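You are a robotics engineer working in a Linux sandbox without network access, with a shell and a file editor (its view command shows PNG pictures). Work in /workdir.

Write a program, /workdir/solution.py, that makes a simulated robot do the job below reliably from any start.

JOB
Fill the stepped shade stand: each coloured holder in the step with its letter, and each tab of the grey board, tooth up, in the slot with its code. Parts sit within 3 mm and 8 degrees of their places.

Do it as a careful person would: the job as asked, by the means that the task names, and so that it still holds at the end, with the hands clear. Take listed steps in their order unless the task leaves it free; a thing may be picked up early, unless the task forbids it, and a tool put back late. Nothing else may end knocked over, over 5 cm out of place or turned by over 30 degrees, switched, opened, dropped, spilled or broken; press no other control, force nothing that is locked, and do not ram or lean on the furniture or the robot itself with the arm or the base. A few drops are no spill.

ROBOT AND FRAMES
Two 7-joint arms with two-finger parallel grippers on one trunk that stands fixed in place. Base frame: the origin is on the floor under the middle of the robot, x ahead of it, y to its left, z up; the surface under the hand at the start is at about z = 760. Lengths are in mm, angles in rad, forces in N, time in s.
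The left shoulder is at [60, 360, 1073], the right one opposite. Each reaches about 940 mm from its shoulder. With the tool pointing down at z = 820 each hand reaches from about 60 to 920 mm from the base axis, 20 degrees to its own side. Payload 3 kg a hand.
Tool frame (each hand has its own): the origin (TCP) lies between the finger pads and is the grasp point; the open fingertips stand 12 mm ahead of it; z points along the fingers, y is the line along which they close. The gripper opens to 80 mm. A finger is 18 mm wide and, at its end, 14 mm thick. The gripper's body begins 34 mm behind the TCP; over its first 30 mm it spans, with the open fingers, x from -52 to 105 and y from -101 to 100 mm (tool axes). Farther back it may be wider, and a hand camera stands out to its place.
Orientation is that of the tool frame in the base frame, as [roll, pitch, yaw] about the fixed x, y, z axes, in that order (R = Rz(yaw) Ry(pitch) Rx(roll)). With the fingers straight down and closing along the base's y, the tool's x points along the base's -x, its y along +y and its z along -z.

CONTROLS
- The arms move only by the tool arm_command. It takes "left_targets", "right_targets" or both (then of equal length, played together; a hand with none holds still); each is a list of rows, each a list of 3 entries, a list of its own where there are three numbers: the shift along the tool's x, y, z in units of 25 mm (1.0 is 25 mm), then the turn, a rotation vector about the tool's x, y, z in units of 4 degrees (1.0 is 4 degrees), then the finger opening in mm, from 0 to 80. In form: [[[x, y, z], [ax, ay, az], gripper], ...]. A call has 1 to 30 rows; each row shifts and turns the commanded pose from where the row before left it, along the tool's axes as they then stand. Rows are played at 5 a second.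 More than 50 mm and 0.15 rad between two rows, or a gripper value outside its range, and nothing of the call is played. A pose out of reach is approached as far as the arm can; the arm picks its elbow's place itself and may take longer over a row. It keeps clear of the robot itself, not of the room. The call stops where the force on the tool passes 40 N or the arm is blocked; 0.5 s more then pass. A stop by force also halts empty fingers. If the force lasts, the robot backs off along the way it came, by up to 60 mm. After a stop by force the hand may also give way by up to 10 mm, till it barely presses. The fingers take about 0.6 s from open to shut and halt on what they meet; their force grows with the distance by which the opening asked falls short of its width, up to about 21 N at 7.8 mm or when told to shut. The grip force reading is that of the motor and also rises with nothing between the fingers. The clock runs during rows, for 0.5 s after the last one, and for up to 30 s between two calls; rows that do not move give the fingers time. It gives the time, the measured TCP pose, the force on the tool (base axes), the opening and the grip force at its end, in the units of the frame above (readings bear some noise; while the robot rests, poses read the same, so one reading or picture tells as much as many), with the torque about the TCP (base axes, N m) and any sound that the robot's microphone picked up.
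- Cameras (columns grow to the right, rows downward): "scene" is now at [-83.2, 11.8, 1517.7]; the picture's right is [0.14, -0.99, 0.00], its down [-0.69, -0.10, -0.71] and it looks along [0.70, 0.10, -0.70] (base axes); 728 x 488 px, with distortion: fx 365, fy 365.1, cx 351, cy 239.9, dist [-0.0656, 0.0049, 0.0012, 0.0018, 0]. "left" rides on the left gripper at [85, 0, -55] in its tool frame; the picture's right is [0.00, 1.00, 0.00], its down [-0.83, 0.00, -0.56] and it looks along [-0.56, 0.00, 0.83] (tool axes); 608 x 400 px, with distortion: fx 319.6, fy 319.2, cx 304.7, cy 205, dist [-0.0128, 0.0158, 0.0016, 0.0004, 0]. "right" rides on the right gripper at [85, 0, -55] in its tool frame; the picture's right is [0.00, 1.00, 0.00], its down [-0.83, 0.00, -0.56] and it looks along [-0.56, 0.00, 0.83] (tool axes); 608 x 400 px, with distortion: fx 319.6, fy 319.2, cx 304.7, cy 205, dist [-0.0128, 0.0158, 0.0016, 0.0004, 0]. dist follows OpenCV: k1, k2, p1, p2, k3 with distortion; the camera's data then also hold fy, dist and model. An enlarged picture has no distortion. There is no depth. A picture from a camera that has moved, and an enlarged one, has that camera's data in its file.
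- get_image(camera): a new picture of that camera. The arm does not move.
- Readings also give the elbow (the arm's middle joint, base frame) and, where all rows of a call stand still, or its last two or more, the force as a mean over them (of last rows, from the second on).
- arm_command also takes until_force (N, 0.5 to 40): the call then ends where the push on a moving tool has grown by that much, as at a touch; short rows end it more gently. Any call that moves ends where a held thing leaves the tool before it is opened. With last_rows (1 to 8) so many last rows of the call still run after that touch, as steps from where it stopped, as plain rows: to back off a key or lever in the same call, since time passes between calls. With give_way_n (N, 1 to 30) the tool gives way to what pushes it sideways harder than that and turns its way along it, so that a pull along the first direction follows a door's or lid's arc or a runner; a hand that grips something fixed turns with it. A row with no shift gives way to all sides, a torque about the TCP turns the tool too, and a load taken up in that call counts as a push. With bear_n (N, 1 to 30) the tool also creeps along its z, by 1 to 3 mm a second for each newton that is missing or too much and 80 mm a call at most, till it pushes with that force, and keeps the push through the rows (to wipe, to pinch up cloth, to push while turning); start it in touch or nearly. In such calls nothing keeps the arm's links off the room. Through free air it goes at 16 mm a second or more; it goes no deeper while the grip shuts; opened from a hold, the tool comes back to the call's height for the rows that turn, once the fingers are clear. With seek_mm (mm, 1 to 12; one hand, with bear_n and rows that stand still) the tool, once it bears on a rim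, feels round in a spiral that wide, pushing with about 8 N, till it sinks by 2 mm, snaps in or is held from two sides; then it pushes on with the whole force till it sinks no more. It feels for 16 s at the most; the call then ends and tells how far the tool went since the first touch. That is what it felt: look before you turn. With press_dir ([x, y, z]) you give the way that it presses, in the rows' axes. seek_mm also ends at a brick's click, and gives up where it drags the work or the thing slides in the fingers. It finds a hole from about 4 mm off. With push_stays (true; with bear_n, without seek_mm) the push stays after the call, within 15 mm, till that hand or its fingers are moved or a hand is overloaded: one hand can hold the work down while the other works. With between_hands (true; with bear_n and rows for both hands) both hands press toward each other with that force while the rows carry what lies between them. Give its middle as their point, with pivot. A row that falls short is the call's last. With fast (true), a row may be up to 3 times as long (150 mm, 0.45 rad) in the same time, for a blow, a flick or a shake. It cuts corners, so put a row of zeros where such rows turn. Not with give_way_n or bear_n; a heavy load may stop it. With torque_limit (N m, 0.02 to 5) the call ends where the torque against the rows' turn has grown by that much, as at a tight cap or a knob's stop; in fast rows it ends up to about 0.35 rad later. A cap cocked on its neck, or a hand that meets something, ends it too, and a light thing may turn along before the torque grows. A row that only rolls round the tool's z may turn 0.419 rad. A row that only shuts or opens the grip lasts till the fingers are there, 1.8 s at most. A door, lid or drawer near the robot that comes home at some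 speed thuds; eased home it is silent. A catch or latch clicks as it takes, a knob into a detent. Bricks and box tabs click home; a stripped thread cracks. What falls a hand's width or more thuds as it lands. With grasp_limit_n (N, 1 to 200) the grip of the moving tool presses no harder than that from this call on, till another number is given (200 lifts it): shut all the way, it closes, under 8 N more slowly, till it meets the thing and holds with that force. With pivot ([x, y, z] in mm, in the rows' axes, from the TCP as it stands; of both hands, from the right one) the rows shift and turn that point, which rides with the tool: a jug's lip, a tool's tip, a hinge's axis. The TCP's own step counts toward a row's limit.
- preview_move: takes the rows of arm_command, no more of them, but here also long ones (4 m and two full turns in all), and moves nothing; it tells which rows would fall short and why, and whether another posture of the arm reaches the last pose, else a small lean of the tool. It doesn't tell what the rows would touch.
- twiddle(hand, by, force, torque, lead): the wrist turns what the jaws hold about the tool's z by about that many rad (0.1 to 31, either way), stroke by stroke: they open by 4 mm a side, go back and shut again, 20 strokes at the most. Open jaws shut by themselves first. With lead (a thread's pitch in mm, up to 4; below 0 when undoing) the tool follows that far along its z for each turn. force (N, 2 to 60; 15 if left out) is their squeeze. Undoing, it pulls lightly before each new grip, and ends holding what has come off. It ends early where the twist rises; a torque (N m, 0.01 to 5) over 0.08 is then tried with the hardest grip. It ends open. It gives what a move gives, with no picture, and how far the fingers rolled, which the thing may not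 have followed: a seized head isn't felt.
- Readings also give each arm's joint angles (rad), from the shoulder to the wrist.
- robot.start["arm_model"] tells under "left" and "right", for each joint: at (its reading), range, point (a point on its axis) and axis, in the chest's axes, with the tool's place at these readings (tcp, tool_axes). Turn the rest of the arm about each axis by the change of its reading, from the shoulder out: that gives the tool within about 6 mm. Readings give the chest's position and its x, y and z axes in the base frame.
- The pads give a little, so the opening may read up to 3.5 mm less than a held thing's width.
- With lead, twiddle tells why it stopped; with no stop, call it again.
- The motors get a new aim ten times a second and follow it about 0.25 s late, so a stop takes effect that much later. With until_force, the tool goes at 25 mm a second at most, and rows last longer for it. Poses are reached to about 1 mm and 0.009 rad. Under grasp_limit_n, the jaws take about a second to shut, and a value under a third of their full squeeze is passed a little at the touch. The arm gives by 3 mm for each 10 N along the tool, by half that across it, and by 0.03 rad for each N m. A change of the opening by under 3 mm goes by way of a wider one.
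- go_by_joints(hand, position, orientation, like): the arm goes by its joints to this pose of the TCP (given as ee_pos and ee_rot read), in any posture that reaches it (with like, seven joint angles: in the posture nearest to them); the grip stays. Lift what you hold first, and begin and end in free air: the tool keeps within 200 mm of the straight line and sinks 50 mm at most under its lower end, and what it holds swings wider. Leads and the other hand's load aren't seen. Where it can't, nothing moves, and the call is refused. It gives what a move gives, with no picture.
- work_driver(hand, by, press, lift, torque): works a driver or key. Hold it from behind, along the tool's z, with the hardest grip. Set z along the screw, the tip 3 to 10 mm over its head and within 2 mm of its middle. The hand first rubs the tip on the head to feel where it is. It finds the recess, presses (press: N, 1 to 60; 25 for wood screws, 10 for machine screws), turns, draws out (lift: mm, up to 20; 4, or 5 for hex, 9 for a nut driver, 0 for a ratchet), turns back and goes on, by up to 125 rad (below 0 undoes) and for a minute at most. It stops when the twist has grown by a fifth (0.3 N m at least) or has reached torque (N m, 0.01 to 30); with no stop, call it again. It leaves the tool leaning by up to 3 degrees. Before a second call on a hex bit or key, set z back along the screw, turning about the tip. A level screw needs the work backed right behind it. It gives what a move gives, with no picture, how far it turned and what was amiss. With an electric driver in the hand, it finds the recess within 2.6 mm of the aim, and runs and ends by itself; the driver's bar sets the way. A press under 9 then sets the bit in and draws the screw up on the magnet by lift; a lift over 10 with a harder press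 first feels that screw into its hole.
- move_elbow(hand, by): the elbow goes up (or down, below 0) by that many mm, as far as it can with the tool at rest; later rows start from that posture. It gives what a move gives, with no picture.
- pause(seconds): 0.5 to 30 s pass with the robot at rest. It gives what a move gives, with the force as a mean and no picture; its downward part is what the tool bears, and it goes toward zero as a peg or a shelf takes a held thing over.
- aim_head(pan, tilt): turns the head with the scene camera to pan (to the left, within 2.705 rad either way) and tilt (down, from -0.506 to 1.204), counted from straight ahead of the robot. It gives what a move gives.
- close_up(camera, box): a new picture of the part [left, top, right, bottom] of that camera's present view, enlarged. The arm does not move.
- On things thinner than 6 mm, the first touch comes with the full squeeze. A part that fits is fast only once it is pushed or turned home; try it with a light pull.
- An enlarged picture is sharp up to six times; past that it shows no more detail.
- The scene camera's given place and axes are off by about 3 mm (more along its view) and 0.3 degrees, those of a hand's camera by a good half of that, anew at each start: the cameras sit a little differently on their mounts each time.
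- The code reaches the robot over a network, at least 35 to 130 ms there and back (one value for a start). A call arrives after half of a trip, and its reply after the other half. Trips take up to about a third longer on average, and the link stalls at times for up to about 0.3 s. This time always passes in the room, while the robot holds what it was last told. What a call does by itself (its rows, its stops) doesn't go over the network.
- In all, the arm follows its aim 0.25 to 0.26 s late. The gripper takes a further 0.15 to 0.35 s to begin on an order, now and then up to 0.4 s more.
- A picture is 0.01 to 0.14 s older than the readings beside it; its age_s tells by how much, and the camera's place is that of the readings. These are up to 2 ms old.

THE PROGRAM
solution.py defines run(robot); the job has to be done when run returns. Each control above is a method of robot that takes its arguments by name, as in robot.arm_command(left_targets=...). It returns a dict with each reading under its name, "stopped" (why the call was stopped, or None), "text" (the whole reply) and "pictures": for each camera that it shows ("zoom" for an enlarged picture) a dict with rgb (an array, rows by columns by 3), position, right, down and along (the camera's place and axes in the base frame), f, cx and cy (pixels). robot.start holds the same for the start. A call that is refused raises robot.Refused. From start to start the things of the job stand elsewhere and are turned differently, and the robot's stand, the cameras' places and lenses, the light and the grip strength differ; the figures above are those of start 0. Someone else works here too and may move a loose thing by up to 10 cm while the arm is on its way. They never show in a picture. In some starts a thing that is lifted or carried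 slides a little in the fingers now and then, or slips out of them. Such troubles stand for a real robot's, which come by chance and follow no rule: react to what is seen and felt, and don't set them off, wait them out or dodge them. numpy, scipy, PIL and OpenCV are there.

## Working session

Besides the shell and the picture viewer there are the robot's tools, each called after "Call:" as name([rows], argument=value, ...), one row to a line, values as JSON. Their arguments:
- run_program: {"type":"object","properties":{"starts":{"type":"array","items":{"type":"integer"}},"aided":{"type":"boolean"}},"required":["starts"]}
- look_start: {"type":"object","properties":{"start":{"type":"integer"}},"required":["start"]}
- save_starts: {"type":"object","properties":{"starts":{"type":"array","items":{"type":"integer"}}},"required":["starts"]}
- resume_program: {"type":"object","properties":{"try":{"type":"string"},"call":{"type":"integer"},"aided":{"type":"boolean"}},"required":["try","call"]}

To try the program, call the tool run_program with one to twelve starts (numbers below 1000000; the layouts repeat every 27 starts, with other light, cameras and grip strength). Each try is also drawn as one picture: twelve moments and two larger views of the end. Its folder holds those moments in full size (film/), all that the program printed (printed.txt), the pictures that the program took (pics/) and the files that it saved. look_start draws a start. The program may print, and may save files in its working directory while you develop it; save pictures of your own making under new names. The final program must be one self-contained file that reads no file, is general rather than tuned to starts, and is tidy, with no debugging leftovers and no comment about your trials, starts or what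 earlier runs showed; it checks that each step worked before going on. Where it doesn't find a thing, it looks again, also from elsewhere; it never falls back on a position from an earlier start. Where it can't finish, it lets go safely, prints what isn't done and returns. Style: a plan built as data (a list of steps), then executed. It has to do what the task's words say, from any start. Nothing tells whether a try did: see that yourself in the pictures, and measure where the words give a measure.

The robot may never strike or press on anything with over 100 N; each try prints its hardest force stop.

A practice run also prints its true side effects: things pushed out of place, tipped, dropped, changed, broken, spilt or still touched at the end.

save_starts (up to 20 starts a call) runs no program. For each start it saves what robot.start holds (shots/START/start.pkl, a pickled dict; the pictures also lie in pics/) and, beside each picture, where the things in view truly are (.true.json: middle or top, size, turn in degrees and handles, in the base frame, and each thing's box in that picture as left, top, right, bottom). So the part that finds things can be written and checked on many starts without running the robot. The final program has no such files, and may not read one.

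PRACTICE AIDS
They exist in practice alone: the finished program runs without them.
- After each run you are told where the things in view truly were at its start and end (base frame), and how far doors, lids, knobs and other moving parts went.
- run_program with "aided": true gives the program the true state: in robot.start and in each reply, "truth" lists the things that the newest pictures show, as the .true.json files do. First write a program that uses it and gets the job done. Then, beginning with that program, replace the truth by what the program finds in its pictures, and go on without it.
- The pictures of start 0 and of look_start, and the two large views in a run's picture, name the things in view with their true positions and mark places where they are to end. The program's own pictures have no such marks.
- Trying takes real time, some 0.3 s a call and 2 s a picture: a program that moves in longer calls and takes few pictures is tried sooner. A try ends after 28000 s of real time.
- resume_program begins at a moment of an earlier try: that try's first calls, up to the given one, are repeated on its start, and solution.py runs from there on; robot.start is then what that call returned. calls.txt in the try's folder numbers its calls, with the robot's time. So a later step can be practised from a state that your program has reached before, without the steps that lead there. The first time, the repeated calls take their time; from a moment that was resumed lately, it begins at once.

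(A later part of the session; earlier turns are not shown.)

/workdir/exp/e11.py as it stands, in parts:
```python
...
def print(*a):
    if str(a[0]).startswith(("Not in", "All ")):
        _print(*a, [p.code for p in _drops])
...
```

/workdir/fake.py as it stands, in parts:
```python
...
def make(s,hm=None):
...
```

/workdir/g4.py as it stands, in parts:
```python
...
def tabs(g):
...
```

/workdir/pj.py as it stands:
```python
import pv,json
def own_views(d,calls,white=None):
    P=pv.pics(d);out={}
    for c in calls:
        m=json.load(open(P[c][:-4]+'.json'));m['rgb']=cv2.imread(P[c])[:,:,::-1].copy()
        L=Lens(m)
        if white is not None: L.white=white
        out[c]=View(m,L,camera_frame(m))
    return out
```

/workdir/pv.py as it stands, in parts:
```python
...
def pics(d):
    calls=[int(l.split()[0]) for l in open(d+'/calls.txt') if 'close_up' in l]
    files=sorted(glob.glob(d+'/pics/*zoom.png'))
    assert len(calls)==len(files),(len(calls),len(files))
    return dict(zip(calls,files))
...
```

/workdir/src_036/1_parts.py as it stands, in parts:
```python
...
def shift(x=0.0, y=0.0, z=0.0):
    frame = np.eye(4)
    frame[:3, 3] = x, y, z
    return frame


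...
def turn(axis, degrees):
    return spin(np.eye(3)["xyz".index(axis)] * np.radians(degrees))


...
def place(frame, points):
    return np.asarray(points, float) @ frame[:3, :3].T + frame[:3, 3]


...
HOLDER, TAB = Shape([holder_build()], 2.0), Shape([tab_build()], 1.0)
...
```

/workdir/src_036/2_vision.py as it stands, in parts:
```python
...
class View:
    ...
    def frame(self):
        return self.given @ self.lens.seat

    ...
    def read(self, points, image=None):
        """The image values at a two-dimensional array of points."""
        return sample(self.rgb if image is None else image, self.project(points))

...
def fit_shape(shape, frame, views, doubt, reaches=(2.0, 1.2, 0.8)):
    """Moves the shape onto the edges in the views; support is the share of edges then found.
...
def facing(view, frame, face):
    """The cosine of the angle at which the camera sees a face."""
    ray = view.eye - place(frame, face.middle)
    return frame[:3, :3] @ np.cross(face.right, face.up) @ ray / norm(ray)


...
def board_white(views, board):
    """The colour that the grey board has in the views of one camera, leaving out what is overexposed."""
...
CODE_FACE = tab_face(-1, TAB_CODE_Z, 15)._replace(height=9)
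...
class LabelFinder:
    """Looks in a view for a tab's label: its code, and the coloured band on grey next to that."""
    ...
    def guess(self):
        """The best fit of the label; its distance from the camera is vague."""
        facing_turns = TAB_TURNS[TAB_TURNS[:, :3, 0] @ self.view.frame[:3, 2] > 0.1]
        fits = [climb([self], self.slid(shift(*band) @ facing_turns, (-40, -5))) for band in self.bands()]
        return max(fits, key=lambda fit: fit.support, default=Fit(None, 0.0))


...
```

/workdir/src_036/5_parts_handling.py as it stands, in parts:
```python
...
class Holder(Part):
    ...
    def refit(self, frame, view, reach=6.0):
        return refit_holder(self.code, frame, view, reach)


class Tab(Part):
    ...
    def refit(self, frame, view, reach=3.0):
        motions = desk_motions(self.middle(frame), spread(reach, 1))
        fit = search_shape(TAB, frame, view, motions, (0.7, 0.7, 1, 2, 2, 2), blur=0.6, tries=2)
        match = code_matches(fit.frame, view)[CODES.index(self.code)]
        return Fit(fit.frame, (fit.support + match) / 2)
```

```bash
cd /workdir && sed -n '/^def print_match/,/^def refit_holder/p' src/2_vision.py; grep -n "^HOLDER_DOUBT\|^HOLDER_RESTS" src/2_vision.py; grep -n -A4 "^def fit_shape" src/2_vision.py; cat > t94.py <<'E'
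exec(open('t75.py').read().split("def case")[0]);exec(open('pj.py').read())
j=make(15);B=j.board.frame
P=[c for c in pv.pics('runs/040_start50019') if c>=298]
V=own_views('runs/040_start50019',[235]+P);w=board_white([V[235]],B)
true=shift(685,-76,771)@turn('z',180)@turn('y',90)@turn('z',90)@shift(*-TAB.centre);spot=np.array([685,-76,780.]);n=0
for c in P:
    v=V[c];v.lens.white=w
    q=place(inv(v.frame),spot);px=q[:2]/q[2]*v.focal+v.middle
    if q[2]<0 or not(30<px[0]<578 and 30<px[1]<370): continue
    f=abs(facing(v,true,CODE_FACE));F=LabelFinder('B3',v,spot);g=F.guess()
    r=j.tabs['B3'].refit(true,v,4);e=fit_shape(TAB,r.frame,[v],Tab.loose_doubt).support
    print(c,'facing %.2f dist %.0f guess %.2f'%(f,norm(q),g.support),'refit %.2f edges %.2f'%(r.support,e),'' if g.frame is None else g.frame[2,:3]);n+=1
    if n>22: break
E
python3 t94.py
```

```text
def print_match(letter, frame, view):
    """How well the holder's print, and its blank faces, agree with the view; 1 is best."""
    total = weights = 0.0
    for face, ink in HOLDER_FACES[letter]:
        weight = facing(view, frame, face)
        points = place(frame, face_points(face))
        seen = view.shows(points[::2, ::2].reshape(-1, 3)) if weight > 0.25 else np.zeros(1)
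        if seen.mean() < 0.2:
            continue
        blur = PRINT_SCALE * max(0.4, 0.8 / view.pixels_per_mm(frame[:3, 3]))
        shade, ink = (
            (cv2.GaussianBlur(image, (0, 0), blur) - cv2.GaussianBlur(image, (0, 0), 20))[::2, ::2]
            .ravel()[seen] for image in (np.log(view.read(points).mean(2) + 8), ink))
        match = likeness(-shade, ink) if ink.any() else 0.7 - min(1.2, shade.std() / 0.12)
        total += match * weight * seen.sum()
        weights += weight * seen.sum()
    return total / weights if weights else 0.4


def code_matches(frame, view):
    """How well a tab's print and colour band agree with each of the codes."""
    side = 1 if facing(view, frame, tab_face(1, TAB_CODE_Z, 15)) > 0 else -1
    wide = tab_face(side, TAB_CODE_Z, 17)._replace(height=13)
    dark = -view.read(place(frame, face_points(wide))).mean(2)
    band = tab_face(side, np.mean(TAB_BAND), 4)._replace(height=6)
    colour = np.median(view.read(place(frame, face_points(band))).reshape(-1, 3), 0)
    hue_cost = dict(zip(LETTERS, np.minimum(colour_letter_costs(colour, view.lens.white) / 100, 0.3)))
    return np.array([
        cv2.matchTemplate(dark, cv2.GaussianBlur(TAB_INK[code], (0, 0), 1.2),
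                          cv2.TM_CCOEFF_NORMED).max() - hue_cost[code[0]] for code in CODES])


# ---------------------------------------------------------------------------- searching the desk

class Chart:
    """A grid over the desk, onto which pictures are laid flat."""

    def __init__(self, middle, half_x, half_y, step):
        self.step = step
        self.xy = np.stack(np.meshgrid(middle[0] + spread(half_x, step),
                                       middle[1] + spread(half_y, step), indexing="ij"), -1)

    def at(self, z):
        return np.dstack([self.xy, np.full(self.xy.shape[:2], z)])

    def cells(self, points):
        return np.rint((points[..., :2] - self.xy[0, 0]) / self.step).astype(np.int32)

    def value(self, image, points, outside):
        """The image's values under the points."""
        i, j = np.moveaxis(self.cells(points), -1, 0)
        within = (i >= 0) & (j >= 0) & (i < image.shape[0]) & (j < image.shape[1])
        return np.where(within, image[i * within, j * within], outside)

    def oblong(self, yaw, half, size, offset=0.0):
        """A turned rectangle, drawn on a small square of the grid."""
        x, y = np.meshgrid(*[spread(size, self.step)] * 2, indexing="ij")
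        c, s = np.cos(np.radians(yaw)), np.sin(np.radians(yaw))
        return np.float32((abs(c * x + s * y - offset) <= half[0]) & (abs(c * y - s * x) <= half[1]))

    def peaks(self, merits, yaws, count, apart):
        """The best (merit, x, y, yaw) of one merit image per yaw, no two close together."""
        best, which = np.max(merits, 0), np.argmax(merits, 0)
        found = []
        for _ in range(count):
            cell = np.unravel_index(best.argmax(), best.shape)
            found.append((best[cell], *self.xy[cell], yaws[which[cell]]))
            best[norm(self.xy - self.xy[cell], axis=2) < apart] = -np.inf
        return found


def mean_under(image, mask):
    return cv2.filter2D(image, -1, mask / mask.sum())


BOARD_GUESSES = 3


def guess_board(view):
    """Likely frames of the board: a grey oblong on the dark desk, with a white one on it."""
    chart = Chart((700, 0), 420, 640, 5.0)
    light = view.read(chart.at(DESK_Z + 14), cv2.GaussianBlur(np.log(view.rgb.min(2) + 25), (0, 0), 1))
    yaws = spread(45, 3)
    merits = []
    for yaw in yaws:
        window = chart.oblong(yaw, np.add(BOARD_HALF, 28), 270)
        pattern = chart.oblong(yaw, BOARD_HALF, 270) + chart.oblong(yaw, (62, 68), 270, STEPS[1][0])
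        pattern = (pattern - pattern.sum() / window.sum()) * window
        variance = mean_under(light ** 2, window) - mean_under(light, window) ** 2
        merits.append(cv2.filter2D(light, -1, pattern / norm(pattern))
                      / np.sqrt(window.sum() * (np.maximum(variance, 0) + 0.05)))
    return [shift(x, y, DESK_Z + BOARD_THICKNESS) @ turn("z", yaw)
            for _, x, y, yaw in chart.peaks(merits, yaws, BOARD_GUESSES, 80)]


def fit_board(guess, view):
    """The board near a guess, as far as one view from afar can tell."""
    motions = desk_motions(guess[:3, 3], spread(69, 3), spread(20, 2))
    return search_shape(BOARD_WITH_STAND, guess, view, motions, (10, 10, 0.1, 0.01, 0.01, 3), blur=1.6, tries=6)


def refit_board(board, view):
    """The board as one close view shows it, starting from a frame that is nearly right."""
    motions = desk_motions(board[:3, 3], spread(18, 1.5), lifts=spread(4, 2))
    return search_shape(BOARD_WITH_STAND, board, view, motions, (4, 4, 4, 0.5, 0.5, 1))


def calibrate(board, views):
    """The board frame on which the views agree; their cameras' seats are corrected to it."""
    lenses = list({id(view.lens): view.lens for view in views}.values())
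    doubt = np.array([20, 20, 0.7, 0.001, 0.001, 0.05] + [1.5, 1.5, 2, 0.003, 0.003, 0.003] * len(lenses))
    sightings = []
    for view in views:
        fit = refit_board(board, view)
        if fit.support > 0.6:
            points, pixels, _ = view.edge_points(BOARD_WITH_STAND, fit.frame)
            sightings.append((view, place(inv(fit.frame), points[::8]), pixels[::8]))
    if any(sum(view.lens is lens for view, _, _ in sightings) < 3 for lens in lenses):
        raise Trouble("the hand cameras did not see the stand well enough")

    def misses(values):
        """The values and the views' errors, each in units of what is to be expected."""
        motions = [motion_of(six) for six in (values * doubt).reshape(-1, 6)]
        for lens, seat in zip(lenses, motions[1:]):
            lens.seat = seat
        return np.concatenate([values] + [
            (view.project(place(board @ motions[0], points)) - pixels).ravel()
            / (AIMING_ERROR * view.focal * np.sqrt(len(points) / 4)) for view, points, pixels in sightings])

    values = least_squares(misses, np.zeros(len(doubt)), loss="soft_l1").x
    if norm(misses(values)) > 12:
        raise Trouble("the views of the stand do not agree")
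    note("calibrated", len(sightings), norm(misses(values)), values * doubt)
    return board @ motion_of((values * doubt)[:6])


def board_white(views, board):
    """The colour that the grey board has in the views of one camera, leaving out what is overexposed."""
    points = place(board, [[(x, y, 0) for y in spread(190, 10) for x in (-85, -65, -45, -25, 90)]])
    solids = [(board, BOARD_WITH_STAND.boxes)]
    colours = np.vstack([view.read(points)[0, view.shows(points[0], solids)] for view in views])
    brightest = colours.max(1)
    return np.median(colours[brightest <= max(235, np.percentile(brightest, 25))], 0)


def patch_costs(view, board, x, z):
    """How far the colour of a step's letter patches lies from that of each letter."""
    rims = [[(x + dx, y + dy, z) for dx in spread(6, 1) for dy in (-5, 5)] for y in (-LETTER_PATCH_Y, LETTER_PATCH_Y)]
    colours = view.read(place(board, rims)).reshape(-1, 3)
    vivid = colours[np.argsort(np.ptp(colours / view.lens.white, axis=1))[-16:]]
    return colour_letter_costs(vivid.mean(0), view.lens.white)


def step_letters(views, board):
    """The letter of each step, from the front one back."""
    costs = np.median([[patch_costs(view, board, x, z) for x, z in STEPS] for view in views], 0)
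    rows, columns = linear_sum_assignment(costs)
    if costs[rows, columns].max() > 25:
        raise Trouble("the letters of the steps are not clear")
    return [LETTERS[k] for k in columns]


def guess_holder(letter, views, chart):
    """Likely places (merit, x, y, yaw) of a holder: bars of its colour and size."""
    points = chart.at(DESK_Z + 18)
    colour, seen = np.zeros((2, *points.shape[:2]), np.float32)
    for view in views:
        image = cv2.morphologyEx(colourfulness(view.rgb, view.lens.white, letter), cv2.MORPH_CLOSE, np.ones((3, 3)))
        weight = view.inside(view.project(points)) * view.read(points, np.float32(~view.covered()))
        colour += weight * view.read(points, image)
        seen += weight
    colour /= np.maximum(seen, 1)
    yaws = np.arange(0, 180, 6)
    merits = [mean_under(colour, chart.oblong(yaw, (12, 48), 90))
              - 1.5 * mean_under(colour, chart.oblong(yaw, (38, 78), 90) - chart.oblong(yaw, (25, 63), 90))
              for yaw in yaws]
    return [peak for peak in chart.peaks(merits, yaws, 3, 60) if peak[0] > 0.2]


# How a holder can lie: its roll about its long axis, and the height of its middle.
HOLDER_RESTS = [(0, 12.0), (90, 12.0), (-90, 12.0), (180, 12.0), (59, 13.4), (-59, 13.4)]
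HOLDER_DOUBT = (5, 5, 5, 8, 6, 6)


def refit_holder(letter, frame, view, reach=6.0):
422:HOLDER_RESTS = [(0, 12.0), (90, 12.0), (-90, 12.0), (180, 12.0), (59, 13.4), (-59, 13.4)]
423:HOLDER_DOUBT = (5, 5, 5, 8, 6, 6)
136:def fit_shape(shape, frame, views, doubt, reaches=(2.0, 1.2, 0.8)):
137-    """Moves the shape onto the edges in the views; support is the share of edges then found.
138-
139-    doubt says how far it may move: mm along and degrees about its own axes. reaches are the
140-    search distances of the rounds, in mm.
298 facing 0.00 dist 165 guess 0.33 refit 0.40 edges 0.97 [-0.27  0.92 -0.29]
305 facing 0.47 dist 192 guess 0.47 refit 0.82 edges 0.76 [-0.85 -0.11 -0.51]
307 facing 0.52 dist 222 guess 0.85 refit 0.80 edges 0.71 [ 0.02  1.   -0.01]
311 facing 0.48 dist 192 guess 0.48 refit 0.85 edges 0.90 [ 0.05 -0.84 -0.54]
313 facing 0.34 dist 199 guess 0.48 refit 0.84 edges 0.88 [ 0.09  0.93 -0.35]
315 facing 0.21 dist 224 guess 0.50 refit 0.78 edges 0.89 [-0.88  0.27 -0.38]
317 facing 0.01 dist 191 guess 0.50 refit 0.43 edges 0.98 [-0.73 -0.53 -0.44]
324 facing 0.15 dist 165 guess 0.45 refit 0.79 edges 0.84 [-0.37  0.85 -0.37]
326 facing 0.11 dist 221 guess 0.48 refit 0.59 edges 0.72 [-0.74  0.44  0.51]
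329 facing 0.43 dist 180 guess 0.47 refit 0.83 edges 0.89 [-0.58 -0.81  0.1 ]
331 facing 0.25 dist 160 guess 0.46 refit 0.83 edges 0.92 [-0.29  0.15  0.94]
333 facing 0.30 dist 185 guess 0.46 refit 0.82 edges 0.86 [-0.34  0.5   0.8 ]
343 facing 0.12 dist 184 guess 0.48 refit 0.76 edges 0.79 [-0.4   0.73 -0.55]
345 facing 0.12 dist 205 guess 0.40 refit 0.58 edges 0.68 [-0.66 -0.65 -0.37]
347 facing 0.40 dist 202 guess 0.47 refit 0.80 edges 0.84 [-0.13 -0.63  0.77]
423 facing 0.80 dist 286 guess 0.50 refit 0.36 edges 0.46 [0.04 0.68 0.73]
437 facing 0.74 dist 242 guess 0.46 refit 0.65 edges 0.51 [-0.88 -0.17 -0.44]
448 facing 0.00 dist 193 guess 0.42 refit 0.08 edges 0.50 [-0.75  0.66  0.05]
450 facing 0.12 dist 188 guess 0.41 refit 0.61 edges 0.59 [-0.54  0.68 -0.49]
454 facing 0.46 dist 194 guess 0.78 refit 0.74 edges 0.60 [0.03 1.   0.01]
456 facing 0.51 dist 222 guess 0.76 refit 0.77 edges 0.68 [0.05 1.   0.01]
460 facing 0.01 dist 193 guess 0.46 refit 0.12 edges 0.59 [-0.72  0.54  0.44]
462 facing 0.12 dist 169 guess 0.45 refit 0.60 edges 0.72 [-0.44 -0.52  0.73]
```

```bash
cd /workdir; ls; wc -l src/* solution.py; md5sum solution.py
```

```text
__pycache__
ba.py
build.py
cam005.npy
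cam007.npy
dev.py
e1.py
e2.py
e3.py
e4.py
e5.py
e6.py
ed.py
exp
f1.txt
f2.txt
fake.py
g1.py
g2.py
g3.py
g4.py
geo.py
heights.npy
hm.py
hull.py
lg.py
lg2.py
lib0.py
mg.py
mk.py
mont.py
off.py
p.py
pics
pj.py
pv.py
replay.py
runs
shots
slid.py
snap.py
snap2.py
solution.py
solution_037.py.bak
src
src_013b
src_016
src_018
src_020
src_021
src_023
src_026
src_034
src_036
st.py
start0
stops.py
t1.py
t10.py
t11.py
t12.py
t13.py
t14.py
t15.py
t16.py
t17.py
t18.py
t19.py
t2.py
t20.py
t21.py
t22.py
t23.py
t24.py
t25.py
t26.py
t27.py
t28.py
t29.py
t3.py
t30.py
t31.py
t32.py
t33.py
t34.py
t35.py
t36.py
t37.py
t38.py
t39.py
t4.py
t40.py
t41.py
t42.py
t43.py
t44.py
t45.py
t46.py
t47.py
t48.py
t49.py
t5.py
t50.py
t51.py
t52.py
t53.py
t54.py
t55.py
t56.py
t57.py
t58.py
t59.py
t6.py
t60.py
t61.py
t62.py
t63.py
t64.py
t65.py
t66.py
t67.py
t68.py
t69.py
t7.py
t70.py
t71.py
t72.py
t73.py
t74.py
t75.py
t76.py
t77.py
t78.py
t79.py
t8.py
t80.py
t81.py
t82.py
t83.py
t84.py
t85.py
t86.py
t9.py
t90.py
t91.py
t92.py
t93.py
t94.py
tab.py
tabfind.py
tr.py
v
   315 src/1_parts.py
   659 src/2_vision.py
   194 src/3_arms.py
   150 src/4_planning.py
   208 src/5_parts_handling.py
   858 src/6_job.py
  2353 solution.py
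  4737 total
852dd17255d3a1820bffc704b7b6819f  solution.py
```

```bash
cd /workdir; cat src/6_job.py
```

```text
# ---------------------------------------------------------------------------- what is where

OPEN_SPOTS = [(-70, 0), (-52, -135), (-52, 135)]


class Desk:
    """What is known of the desk and the things on it."""

    def __init__(self):
        self.board, self.stand = Thing("the board", BOARD), Thing("the stand", STAND)
        self.holders = {letter: Holder(letter) for letter in LETTERS}
        self.tabs = {code: Tab(code) for code in CODES}
        self.parts = [*self.holders.values(), *self.tabs.values()]
        self.sockets = [Berth(self.board, shift(x, y), SOCKET_DEPTH) for x, y in SOCKETS]
        self.homes = {}
        for (letter, digit), tab in self.tabs.items():
            floor = shift(SLOT_X, SLOT_Y[digit], HOLDER_HEIGHT - SLOT_DEPTH)
            self.homes[tab] = Berth(self.holders[letter], floor, SLOT_DEPTH)
        self.chart = self.grounds = None
        self.scans = []

    def on_board(self, points):
        return place(self.board.frame, points)

    def place_of(self, frame):
        """The berth for a part that just lies at a frame."""
        return Berth(self.board, inv(self.board.frame) @ frame, 0.0)

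    def solids(self, *without):
        return [(thing.frame, thing.shape.boxes) for thing in [self.board, self.stand, *self.parts]
                if thing.frame is not None and thing not in without]

    def terrain(self, without=None, lean=False):
        return Terrain(self.chart, self.grounds[lean], self.board.frame, self.solids(without))

    def draw_map(self):
        """Works out from the scans how high the clutter beside and behind the board stands."""
        points = np.vstack([place(view.frame, cloud) for view, cloud in self.scans])
        ranges = np.concatenate([norm(cloud, axis=1) for _, cloud in self.scans])
        x, y, _ = place(inv(self.board.frame), points).T
        around = (x > -BOARD_HALF[0]) & ((x > BOARD_HALF[0]) | (abs(y) > BOARD_HALF[1]))
        around &= points[:, 2] > DESK_Z + LOWEST
        chart = Chart(self.chart.xy.mean((0, 1)), 399, 621, 3.0)
        maps = clutter_heights(clutter_edges(chart, points[around], ranges[around]))
        self.grounds = [np.float32(DESK_Z + chart.value(heights, self.chart.xy, 0)) for heights in maps]
        note("map", np.save("heights.npy", maps))

    def at_home(self, part):
        return part.berth is not None and part.berth is self.homes[part]

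    def waiting_tabs(self, letters=LETTERS):
        return [tab for code, tab in self.tabs.items() if code[0] in letters and not self.at_home(tab)]

    def free_sockets(self):
        return [socket for socket in self.sockets if all(tab.berth is not socket for tab in self.parts)]

    def note_place(self, part, frame):
        """Notes where a part has been seen, and what it sits in there."""
        part.frame, part.berth = frame, None
        for berth in [self.homes[part]] + (self.free_sockets() if isinstance(part, Tab) else []):
            if berth.carrier.frame is not None and np.less(part.offset_from(berth.frame), part.tolerance).all():
                part.frame, part.berth = berth.frame, berth
        if isinstance(part, Tab) and part.berth:
            part.sighting = None

    def relocate(self, thing, motion):
        """Notes that a thing has moved; the parts that sit in it have gone along."""
        thing.frame = motion @ thing.frame
        for part in self.parts:
            if part.berth and part.berth.carrier is thing:
                self.relocate(part, motion)

    @contextlib.contextmanager
    def supposing(self, berths):
        """Within the block, the given parts sit in the given berths."""
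        actual = {part: (part.frame, part.berth) for part in berths}
        try:
            for part, berth in berths.items():
                part.frame, part.berth = berth.frame, berth
            yield
        finally:
            for part in berths:
                part.frame, part.berth = actual[part]

    def open_spots(self, part, rests):
        """Free places on the front of the board, for the part turned in each of the given ways."""
        terrain, spots = self.terrain(part), []
        for (x, y), yaw, rest in itertools.product(OPEN_SPOTS, range(0, 360, 45), rests):
            turned = turn("z", yaw) @ rest @ shift(*-part.shape.centre)
            frame = shift(x, y, -place(turned, part.shape.corners)[:, 2].min()) @ turned
            points = place(frame, part.shape.skin)
            if terrain.room(self.on_board(points), 6) > -1 and points[:, 0].min() > -BOARD_HALF[0] - 4:
                spots.append(Berth(self.board, frame, 0.0))
        return spots

    def stops_for(self, part):
        """Free places where the part can be put down, to be taken up again in another way."""
        if isinstance(part, Tab):
            return self.free_sockets() + self.open_spots(part, [part.attitude()] * bool(part.lies()))
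        return self.open_spots(part, [turn("x", pitch) for pitch in (0, 90, -90)])


# ---------------------------------------------------------------------------- moving and looking

SEARCH_OFFSETS = [(-50, 0, 185), (30, 95, 165), (30, -95, 165), (-115, 0, 155), (105, 0, 160)]
SEARCH_SPOTS = [(x, y, 14) for x in (-95, 10, 115) for y in spread(216, 108)]
TAB_SUSPECTED, TAB_FOUND = 0.42, 0.56  # support for a lost tab, before and after closer looks


class Lookout(Desk):
    """The robot at the desk: it moves one arm at a time through free air, and looks at things."""

    def __init__(self, robot):
        super().__init__()
        self.robot = robot
        self.arms = [Arm(robot, side) for side in SIDES]
        self.scene_lens = Lens(robot.start["pictures"]["scene"])
        self.scene_camera = camera_frame(robot.start["pictures"]["scene"])
        self.busy_arm = self.held = self.grip = None

    @staticmethod
    def parking_place(arm):
        side = SIDES[arm.side]
        return shift(385, 450 * side, 940) @ turn("z", -45 * side) @ DOWN

    def travel(self, arm, goal, opening=None):
        """Takes an arm through free air to the goal; the other arm makes way first."""
        if self.busy_arm not in (None, arm):
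            self.park()
        self.busy_arm = arm
        arm.raise_elbow()
        opening = arm.width if opening is None else opening
        carried = np.vstack([both_fingers(FINGER_SKIN, width) for width in (arm.width, opening)])
        if self.held:
            carried = np.vstack([carried, place(inv(self.grip.frame), self.held.shape.skin)])
        terrain = self.terrain(self.held)
        routes = [terrain.route(arm.model, [arm.aim, goal], carried)]
        for x, y in [(-60, 60)] if self.held else [(-190, 140), (-60, 60)]:
            if min(cost for _, cost in routes) > 90:
                hub = self.on_board((x, y * SIDES[arm.side], 0))
                hub[2] = max(DESK_Z + 130, min(arm.aim[2, 3], goal[2, 3]))
                turning = [shift(*hub - frame[:3, 3]) @ frame for frame in (arm.aim, goal)]
                routes.append(terrain.route(arm.model, [arm.aim, *turning, goal], carried))
                note("detour", np.array([cost for _, cost in routes]))
        if not self.held:
            arm.opening = opening
        arm.move(min(routes, key=lambda route: route[1] + 2 * len(route[0]))[0], wait=1)
        if self.held:
            self.held.frame = arm.pose @ inv(self.grip.frame)

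    def park(self):
        if self.busy_arm:
            self.travel(self.busy_arm, self.parking_place(self.busy_arm))
            self.busy_arm = None

    def overview(self, points=None):
        """A picture from the head, enlarged around the points if any are given."""
        self.park()
        box = self.scene_lens.box_around(self.scene_camera, points)
        picture = ask(self.robot, "close_up", camera="scene", box=box)["pictures"]["zoom"]
        return View(picture, self.scene_lens, camera_frame(picture))

    def desk_overview(self):
        return self.overview(self.on_board(corners_of(block(200, 400, 0, 200, 50))))

    def watch(self, target, offsets, points=None, arms=None, yaw=-45, subject=None):
        """A picture of the target from a hand's camera, taken from about one of the offsets."""
        terrain = self.terrain(subject)
        choices = []
        for arm, offset in itertools.product([self.busy_arm] if self.held else arms or self.arms, offsets):
            offset = self.board.frame[:3, :3] @ offset
            cost, tool = terrain.viewpoint(arm.model, target, offset, yaw * SIDES[arm.side])
            choices.append((cost + 3 * (arm is not self.busy_arm), arm, tool))
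        cost, arm, tool = min(choices, key=lambda choice: choice[0])
        if tool is None:
            raise Trouble("no hand can get to look there")
        note("watch", arm.side, target, cost, tool[:3, 3], heading(tool[:, 1]) - 90, np.degrees(np.arccos(-tool[2, 2])))
        self.travel(arm, tool, opening=80.0)
        return arm.look(points)

    def watch_from(self, arm, look, points=None):
        target, eye = np.multiply(look[:2], (1, SIDES[arm.side], 1))
        return self.watch(self.on_board(target), [eye - target], points, [arm], look[2])

    def side_views(self, view, step, points=None):
        """Two more pictures like the one just taken, each from a step aside; fewer if there is no room."""
        arm, terrain, views = self.busy_arm, self.terrain(), []
        middle = arm.aim
        for axis in view.frame[:3, :2].T:
            tools = np.array([shift(*way * step * axis) @ middle for way in (1, -1)])
            costs = terrain.strain(arm.model, tools, (80, 80), spare=4) - tools[:, 2, 3] / step
            if np.isfinite(costs).any():
                arm.move([tools[costs.argmin()]], wait=1)
                views.append(arm.look(points))
        return views

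    def for_seeing(self, thing, view):
        """The view, told which other things may hide the thing."""
        view = copy.copy(view)
        view.solids = view.solids + self.solids(thing)
        return view

    def check_carrier(self, thing, view, far=False):
        """Brings the board, or the stand with its holders, up to date; tells if the view shows it."""
        shape, view = thing.shape, copy.copy(view)
        seated = [holder for holder in self.holders.values() if thing is self.stand and self.at_home(holder)]
        for holder in seated:
            shape = shape.joined(HOLDER, holder.berth.local[:3, 3])
        view.solids = view.solids + self.solids(thing, *seated)
        fit = find_level(shape, thing.frame, view) if far else refit_level(shape, thing.frame, view, 4.5)
        note("carrier", thing, fit.support, thing.middle(fit.frame) - thing.middle(), heading((inv(thing.frame) @ fit.frame)[:, 0]))
        if fit.support > 0.55:
            self.relocate(thing if thing is self.board else self.stand, fit.frame @ inv(thing.frame))
        return fit.support > 0.55 or (fit.support > 0.42 and thing.offset_from(fit.frame)[0] < 1)

    def search_carriers(self):
        """Finds the board and the stand anew; each look goes a little past them, for a held part."""
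        missing = [self.stand, self.board]
        for past in ((0, 110, 0), (0, -110, 0), (-100, 0, 0), (100, 0, 0)):
            view = self.watch(self.stand.middle() + past, [(-90, 0, 260)], yaw=0)
            missing = [thing for thing in missing if not self.check_carrier(thing, view, far=True)]
            if not missing:
                return
        raise Trouble(f"{missing[0]} is nowhere to be seen")

    def sight(self, part, frame, offsets):
        """The part's fit near a frame, from a close look there."""
        view = self.watch(part.middle(frame), offsets, part.surroundings(frame), subject=part)
        if isinstance(part, Holder) and self.at_home(part):
            self.check_carrier(self.stand, view)
            frame = part.frame
        part.sighting = self.for_seeing(part, view)
        fit = part.refit(frame, part.sighting)
        note("inspect", part, fit.support, part.middle(fit.frame) - part.middle(frame), np.degrees(rotation_of(inv(frame) @ fit.frame)))
        return fit

    def inspect(self, part):
        """Has a close look at a part where it is thought to be, and finds it anew if it is not there."""
        if part.frame is not None:
            fit = self.sight(part, part.frame, part.viewing_offsets())
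            if part.berth and part.berth.depth and not part.agrees_with(fit):
                self.search_carriers()
                fit = self.sight(part, part.frame, part.viewing_offsets())
            if fit.support > part.least_support:
                return self.note_place(part, fit.frame)
        part.berth = None
        frame = self.search_holder(part) if isinstance(part, Holder) else self.search_tab(part)
        if frame is None:
            part.frame = None
            part.mishaps += VAIN_SEARCH
            raise Trouble(f"{part} is nowhere to be seen")
        self.note_place(part, frame)

    def search_views(self):
        """Ever new sets of pictures of the desk, first from the head and then from the hands."""
        if all(self.holders[letter].berth is None for letter in LETTERS):
            yield [view for view, _ in self.scans]
        yield [self.desk_overview()]
        for arm in self.arms:
            yield [self.watch_from(arm, look) for look in SURVEY[1:]]

    def resting_guesses(self, view, x, y, yaw):
        """Where a holder may rest that a view shows at (x, y), taken to lie on the desk."""
        guesses = [(x, y, DESK_Z + 3, yaw)]
        for _, z in STEPS:
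            ground = self.stand.frame[2, 3] + z + 3
            spot = view.eye + ((x, y, DESK_Z + 18) - view.eye) * (1 - (ground - DESK_Z) / (view.eye[2] - DESK_Z - 18))
            if norm((spot - self.stand.middle())[:2]) < 85:
                guesses.append((*spot[:2], ground, yaw))
        return guesses

    def glances(self, looks, reach):
        """For each of the (spot, offset) looks that a hand can take, the spot and a picture of it."""
        for spot, offset in looks:
            try:
                view = self.watch(spot, [offset], spot + corners_of(block(reach, reach, 0, 0)))
            except Trouble:
                continue
            yield spot, view

    def search_holder(self, holder):
        """The holder's frame, or None. It is looked for where it was, then wherever its colour shows."""
        chart = Chart(self.on_board((50, 0, 0)), 220, 460, 3.0)
        hints = [] if holder.frame is None else [(1, *holder.middle()[:2], heading(holder.frame[:, 0]))]
        spotted = (guess for views in self.search_views() for guess in guess_holder(holder.code, views, chart))
        for _, x, y, yaw in itertools.islice(itertools.chain(hints, spotted), 6):
            spot, best = np.array([x, y, DESK_Z + 18]), Fit(None, holder.least_support)
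            note("guess", holder, spot)
            for _, view in self.glances(((spot, offset) for offset in SEARCH_OFFSETS[:3]), 80):
                closer = guess_holder(holder.code, [view], Chart(spot, 130, 130, 3.0))
< truncated lines 291-550 >
...gs(margin=15))):
            return False
        tool = part.levelled() @ grip.frame @ grip.slack
        self.reach_down(arm, tool, to_ground=isinstance(part, Tab) and part.lies())
        if any(gap(np.eye(4), grip.slack)):
            arm.shut_slowly()
        else:
            arm.set_fingers(0.0)
        x, _, z = place(inv(tool), arm.pose[:3, 3])
        self.held, self.grip, part.berth = part, grip._replace(frame=grip.frame @ shift(x, 0, z)), None
        note("gripped", part, arm.width, x, z, arm.force)
        self.check_hold(arm)
        arm.move(self.way_up(arm))
        self.check_hold(arm)
        return True

    def line_up(self, arm, berth):
        """Goes over the berth and sees how the part sits in the fingers; tells if the berth is there."""
        part = self.held
        self.travel(arm, raised(berth.frame @ self.grip.frame, berth.depth + 12 if berth.depth else 22))
        self.check_hold(arm)
        below = part.surroundings(raised(part.frame, -30), margin=30 * (berth in self.sockets))
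        view = arm.look(np.vstack([part.surroundings(), below]))
        fit = part.refit_held(self.grip, self.for_seeing(part, view))
        note("held", part, arm.width, fit.support, part.middle(fit.frame) - part.middle(), np.degrees(rotation_of(inv(part.frame) @ fit.frame)))
        if fit.support > 0.5:
            part.frame = fit.frame
            self.grip = self.grip._replace(frame=inv(fit.frame) @ arm.pose)
        in_view = berth.depth and view.steepness(berth.frame[:3, 3]) > 0.4
        return not in_view or self.check_carrier(berth.carrier, view)

    def enter(self, arm, berth, nudge):
        """Lowers the part into the berth; tells if it went in, and lifts it off the rim if not.

        Where the fingers have room for that, a tab has to meet the floor of its berth.
        """
        part = self.held
        goal = berth.frame @ shift(*nudge) @ self.grip.frame
        fingers = place(goal, both_fingers(FINGER_SKIN, self.grip.leaving))
        lowest = max(part.lowest if berth.depth else 1.0, 2.0 - self.terrain(part).room(fingers, 1))
        above = raised(goal, max(berth.depth, lowest) + (4.5 if berth.depth else 16))
        arm.settle(above, inv(self.grip.frame)[:3, 3])
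        note("settled", float(lowest), ((arm.pose - above) @ inv(self.grip.frame))[:3, 3] + (*nudge, 0))
        stopped = arm.play([raised(arm.aim, lowest - (arm.pose - goal)[2, 3])], pace=2.5, until_force=4)
        note("entered", bool(stopped), (arm.pose @ inv(self.grip.frame) - berth.frame)[:3, 3], arm.force, arm.width)
        self.check_hold(arm)
        if not stopped and lowest <= -PAST_FLOOR:
            arm.move([above], pace=5)
            raise Trouble(f"{part} has missed its place")
        if stopped and berth.depth and (arm.pose - goal)[2, 3] > max(lowest + 1, berth.depth - part.safe_entry):
            arm.move([raised(arm.aim, 8)])
            return False
        return True

    def put(self, arm, berth):
        part, as_taken = self.held, self.grip
        for nudge in NUDGES:
            self.grip = as_taken
            if nudge is None or not self.line_up(arm, berth):
                self.search_carriers()
            elif self.enter(arm, berth, nudge):
                self.let_go(arm)
                part.frame, part.berth = berth.frame, berth
                return
        raise Trouble(f"{part} does not go in")

    def let_go(self, arm):
        part, self.held = self.held, None
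        part.frame = arm.pose @ inv(self.grip.frame)
        arm.set_fingers(max(self.grip.leaving, arm.width + 5))
        arm.move([raised(arm.aim, height) for height in (5, 12, 25, HOVER)])

    def carry(self, part, leg):
        """Takes the part along one leg; if that fails, it is put back where it came from."""
        origin = part.berth or self.place_of(part.frame)
        part.trail = origin.frame, leg.berth.frame
        note("leg", part, leg.arm.side, leg.grip.frame[:3, 3], leg.grip.frame[:3, 2], leg.grip.width, leg.berth.local[:3, 3])
        try:
            if self.pick(leg.arm, part, leg.grip):
                self.put(leg.arm, leg.berth)
        except Trouble as trouble:
            print(f"{part}: {trouble}")
            note("TROUBLE", part, trouble)
            part.mishaps += 1
            self.back_out(leg.arm, origin)
            self.search_carriers()
        self.inspect(part)

    def back_out(self, arm, origin):
        """Frees the hand after something went wrong."""
        if self.held and self.holds(arm):
            with contextlib.suppress(Trouble):
                return self.put(arm, origin)
        if self.held:
            if arm.width > 1.5:
                arm.play([raised(arm.aim, DESK_Z + FINGER_TIP - arm.pose[2, 3])], pace=5, until_force=3)
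            self.let_go(arm)
        else:
            arm.move([raised(arm.aim, HOVER)])

    def bring(self, part, berth):
        """Takes a part to a berth, in as many legs as that needs, and sees that it is there."""
        if part.frame is None:
            self.inspect(part)
        for _ in range(10):
            if part.berth is berth:
                return
            loose = part.berth is None and part.lies()
            legs = self.legs_to(part, berth) or (
                self.makeshift_legs(part, berth) if loose else self.legs_to(part, berth, lean=True))
            if legs:
                self.carry(part, legs[0])
            elif not (loose and (self.drag_out(part, berth) or self.make_room(part))):
                part.mishaps += 1
                raise Trouble(f"no hand has room to take {part} to its place")
        if part.berth is not berth:
            raise Trouble(f"{part} does not stay in its place")


# ---------------------------------------------------------------------------- the job

UNMAPPED_HEIGHT = 240.0
HEAD_PANS, HEAD_TILT = (-0.25, 0.25), 0.8

# Looks in the board's frame, for the left arm and mirrored for the right: (target, eye, tool yaw).
SURVEY = [((0, 380, 60), (-230, 520, 330), -30), ((50, 250, 70), (-230, 250, 330), 0),
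          ((80, 270, 80), (-40, 110, 340), 40), ((120, 270, 60), (120, 110, 340), 60),
          ((160, 90, 40), (130, 270, 340), -80)]
CALIBRATION = [((32, 0, 22), (150, 30, 230), -165), ((32, 0, 22), (32, 10, 260), -100),
               ((32, 0, 22), (10, 120, 230), -80), ((32, 0, 22), (-90, 0, 230), 0)]


class Job(Handler):
    """The steps that get the job done."""

    def clear_view(self):
        """Takes both arms to the side, keeping their height until they are off the desk."""
        for arm in self.arms:
            goal = self.parking_place(arm)
            arm.move([raised(goal, max(0.0, arm.pose[2, 3] - goal[2, 3])), goal])

    def board_sightings(self):
        """Fits of the board with their views; the head turns to look again as long as more are wanted."""
        for pan in (None, *HEAD_PANS):
            if pan is not None:
                ask(self.robot, "aim_head", pan=pan, tilt=HEAD_TILT)
                self.scene_camera = camera_frame(ask(self.robot, "get_image", camera="scene")["pictures"]["scene"])
            for guess in guess_board(self.overview()):
                view = self.overview(place(guess, 1.3 * BOARD_WITH_STAND.corners))
                yield fit_board(guess, view), view

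    def find_board(self):
        best = Fit(None, 0.5)
        for count, (fit, view) in enumerate(self.board_sightings(), 1):
            note("board seen", fit.support, fit.frame[:3, 3])
            if fit.support > best.support:
                best, self.scene_lens.white = fit, board_white([view], fit.frame)
            if best.support > 0.68 or (best.frame is not None and count % BOARD_GUESSES == 0):
                break
        else:
            raise Trouble("the stand is not in view")
        self.board.frame = self.stand.frame = best.frame
        self.chart = Chart(self.on_board((60, 0, 0)), 400, 620, 1.0)
        over_desk = place(inv(best.frame), self.chart.at(DESK_Z))[..., 0] > -BOARD_HALF[0] - 30
        self.grounds = [np.float32(DESK_Z + over_desk * UNMAPPED_HEIGHT)]

    def map_desk(self):
        for arm, look in itertools.product(self.arms, SURVEY):
            view = self.watch_from(arm, look)
            others = self.side_views(view, BASELINE)
            if len(others) == 2:
                self.scans.append((view, surface_points(view, others)))
        if len(self.scans) < 2 * len(SURVEY) - 1:
            raise Trouble("the desk has not been seen well enough")
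        from_afar = self.board.frame
        fit = max((refit_board(from_afar, view) for view, _ in self.scans[2::5]), key=lambda fit: fit.support)
        note("near", fit.support, (fit.frame - from_afar)[:3, 3])
        if fit.support > 0.5:
            self.board.frame = self.stand.frame = fit.frame
            self.scene_lens.seat = inv(self.scene_camera) @ fit.frame @ inv(from_afar) @ self.scene_camera
        self.draw_map()

    def calibrate_cameras(self):
        stand = self.on_board(corners_of(block(62, 120, 20, 20, 32)))
        views = [self.watch_from(arm, look, stand) for arm in self.arms[::-1] for look in CALIBRATION]
        board = self.board.frame = self.stand.frame = calibrate(self.board.frame, views)
        for arm in self.arms:
            arm.lens.white = board_white([view for view in views if view.lens is arm.lens], board)
        letters = step_letters(views, board)
        for letter, (x, z) in zip(letters, STEPS):
            self.homes[self.holders[letter]] = Berth(self.stand, shift(x, 0, z), POCKET_DEPTH)
        note("board", board[:3, 3], heading(board[:, 0]), letters)
        self.draw_map()

    def read_tabs(self):
        frames, matches = np.array([socket.frame for socket in self.sockets]), []
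        for group in np.split(frames, 2):
            points = place_all(group, corners_of(block(8, 10, 0, TAB_LENGTH))).reshape(-1, 3)
            view = self.watch(points.mean(0), [(-150, 0, 160), (150, 0, 160)], points)
            matches += [code_matches(frame, view) for frame in group]
        matches = np.array(matches)
        sockets, codes = linear_sum_assignment(-matches)
        note("codes", [CODES[k] for k in codes], matches[sockets, codes], (matches.argmax(1) == codes).all())
        if matches[sockets, codes].min() < 0.4:
            raise Trouble("the codes of the tabs are not clear")
        for socket, code in zip(self.sockets, codes):
            self.note_place(self.tabs[CODES[code]], socket.frame)

    def find_holder(self, letter):
        self.inspect(self.holders[letter])

    def seat_holder(self, letter):
        holder = self.holders[letter]
        if not holder.given_up():
            self.bring(holder, self.homes[holder])

    def urgency(self, tab):
        """Tabs that are held by their edges go first, while there is room beside them."""
        legs = [] if tab.frame is None else self.legs_to(tab, self.homes[tab])
        if not legs:
            return (-tab.mishaps - 1,)
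        first, last = legs[0], legs[-1]
        return -tab.mishaps, last.grip.width, first.grip.width, -len(legs), first.arm is self.busy_arm

    def insert_tab(self, letter):
        """Puts one more tab into the holder."""
        tabs = [tab for tab in self.waiting_tabs(letter) if not tab.given_up()]
        if tabs and self.at_home(self.holders[letter]):
            tab = max(tabs, key=self.urgency)
            self.bring(tab, self.homes[tab])

    def has_way_home(self, tab, socket):
        """Whether the tab can be fetched from the socket once the rows before its own are full."""
        earlier = {other: self.homes[other] for other in self.waiting_tabs(LETTERS[:LETTERS.index(tab.code[0])])
                   if self.at_home(self.holders[other.code[0]])}
        with self.supposing({**earlier, tab: socket}):
            return bool(self.legs_to(tab, self.homes[tab], spare=1))

    def free_tabs(self):
        """Moves each tab that full rows would box in to a socket that stays within reach."""
        for tab in self.waiting_tabs():
            if tab.berth and self.at_home(self.holders[tab.code[0]]) and not self.has_way_home(tab, tab.berth):
                for socket in sorted(self.free_sockets(), key=lambda socket: socket.local[0, 3]):
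                    if len(self.legs_to(tab, socket)) == 1 and self.has_way_home(tab, socket):
                        self.bring(tab, socket)
                        break

    def check_work(self):
        """Looks over the filled stand, and more closely at each part that is in doubt."""
        view = self.watch(self.stand.middle() + (0, 0, 40), [(-130, 0, 160)],
                          place(self.stand.frame, corners_of(block(50, 60, 10, 100, 32))))
        if not self.check_carrier(self.stand, view):
            self.search_carriers()
        for tab in filter(self.at_home, self.tabs.values()):
            fit = tab.refit(tab.frame, self.for_seeing(tab, view))
            note("check", tab, fit.support, np.array(tab.offset_from(fit.frame)))
            if not tab.agrees_with(fit):
                self.inspect(self.holders[tab.code[0]])
                self.inspect(tab)


Step = namedtuple("Step", "title action arguments needed")

SEATING = [Step(f"seat holder {letter}", Job.seat_holder, (letter,), False) for letter in LETTERS]
FILLING = {letter: [Step(f"put a tab into holder {letter}", Job.insert_tab, (letter,), False)] * len(SLOT_Y)
           for letter in LETTERS}

# The rows are filled from the front, since a full row keeps the hand from the one before it.
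# A step that is already done costs nothing, so the repeats only catch up on what is missing.
PLAN = [
    Step("clear the view", Job.clear_view, (), True),
    Step("find the stand", Job.find_board, (), True),
    Step("map the desk", Job.map_desk, (), True),
    Step("calibrate the hand cameras", Job.calibrate_cameras, (), True),
    Step("read the tabs", Job.read_tabs, (), True),
    *[Step(f"find holder {letter}", Job.find_holder, (letter,), False) for letter in LETTERS],
    *SEATING,
    *FILLING["A"],
    *SEATING,
    Step("free the tabs that would be boxed in", Job.free_tabs, (), False),
    *FILLING["B"],
    *FILLING["C"],
    Step("check the work", Job.check_work, (), False),
    *SEATING,
    *FILLING["A"], *FILLING["B"], *FILLING["C"],
    Step("clear the hands", Job.park, (), False),
]
ATTEMPTS = 3


def attempt(job, step):
    for _ in range(ATTEMPTS):
        try:
            step.action(job, *step.arguments)
            return True
        except Trouble as trouble:
            print(f"{step.title}: {trouble}")
            note("TROUBLE", step.title, trouble)
    return False


def run(robot):
    job = Job(robot)
    for step in PLAN:
        note("STEP", step.title)
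        if not attempt(job, step) and step.needed:
            break
    undone = [part.name for part in job.parts if not job.at_home(part)]
    print("Not in place: " + ", ".join(undone) if undone else "All holders and tabs are in their places.")
```

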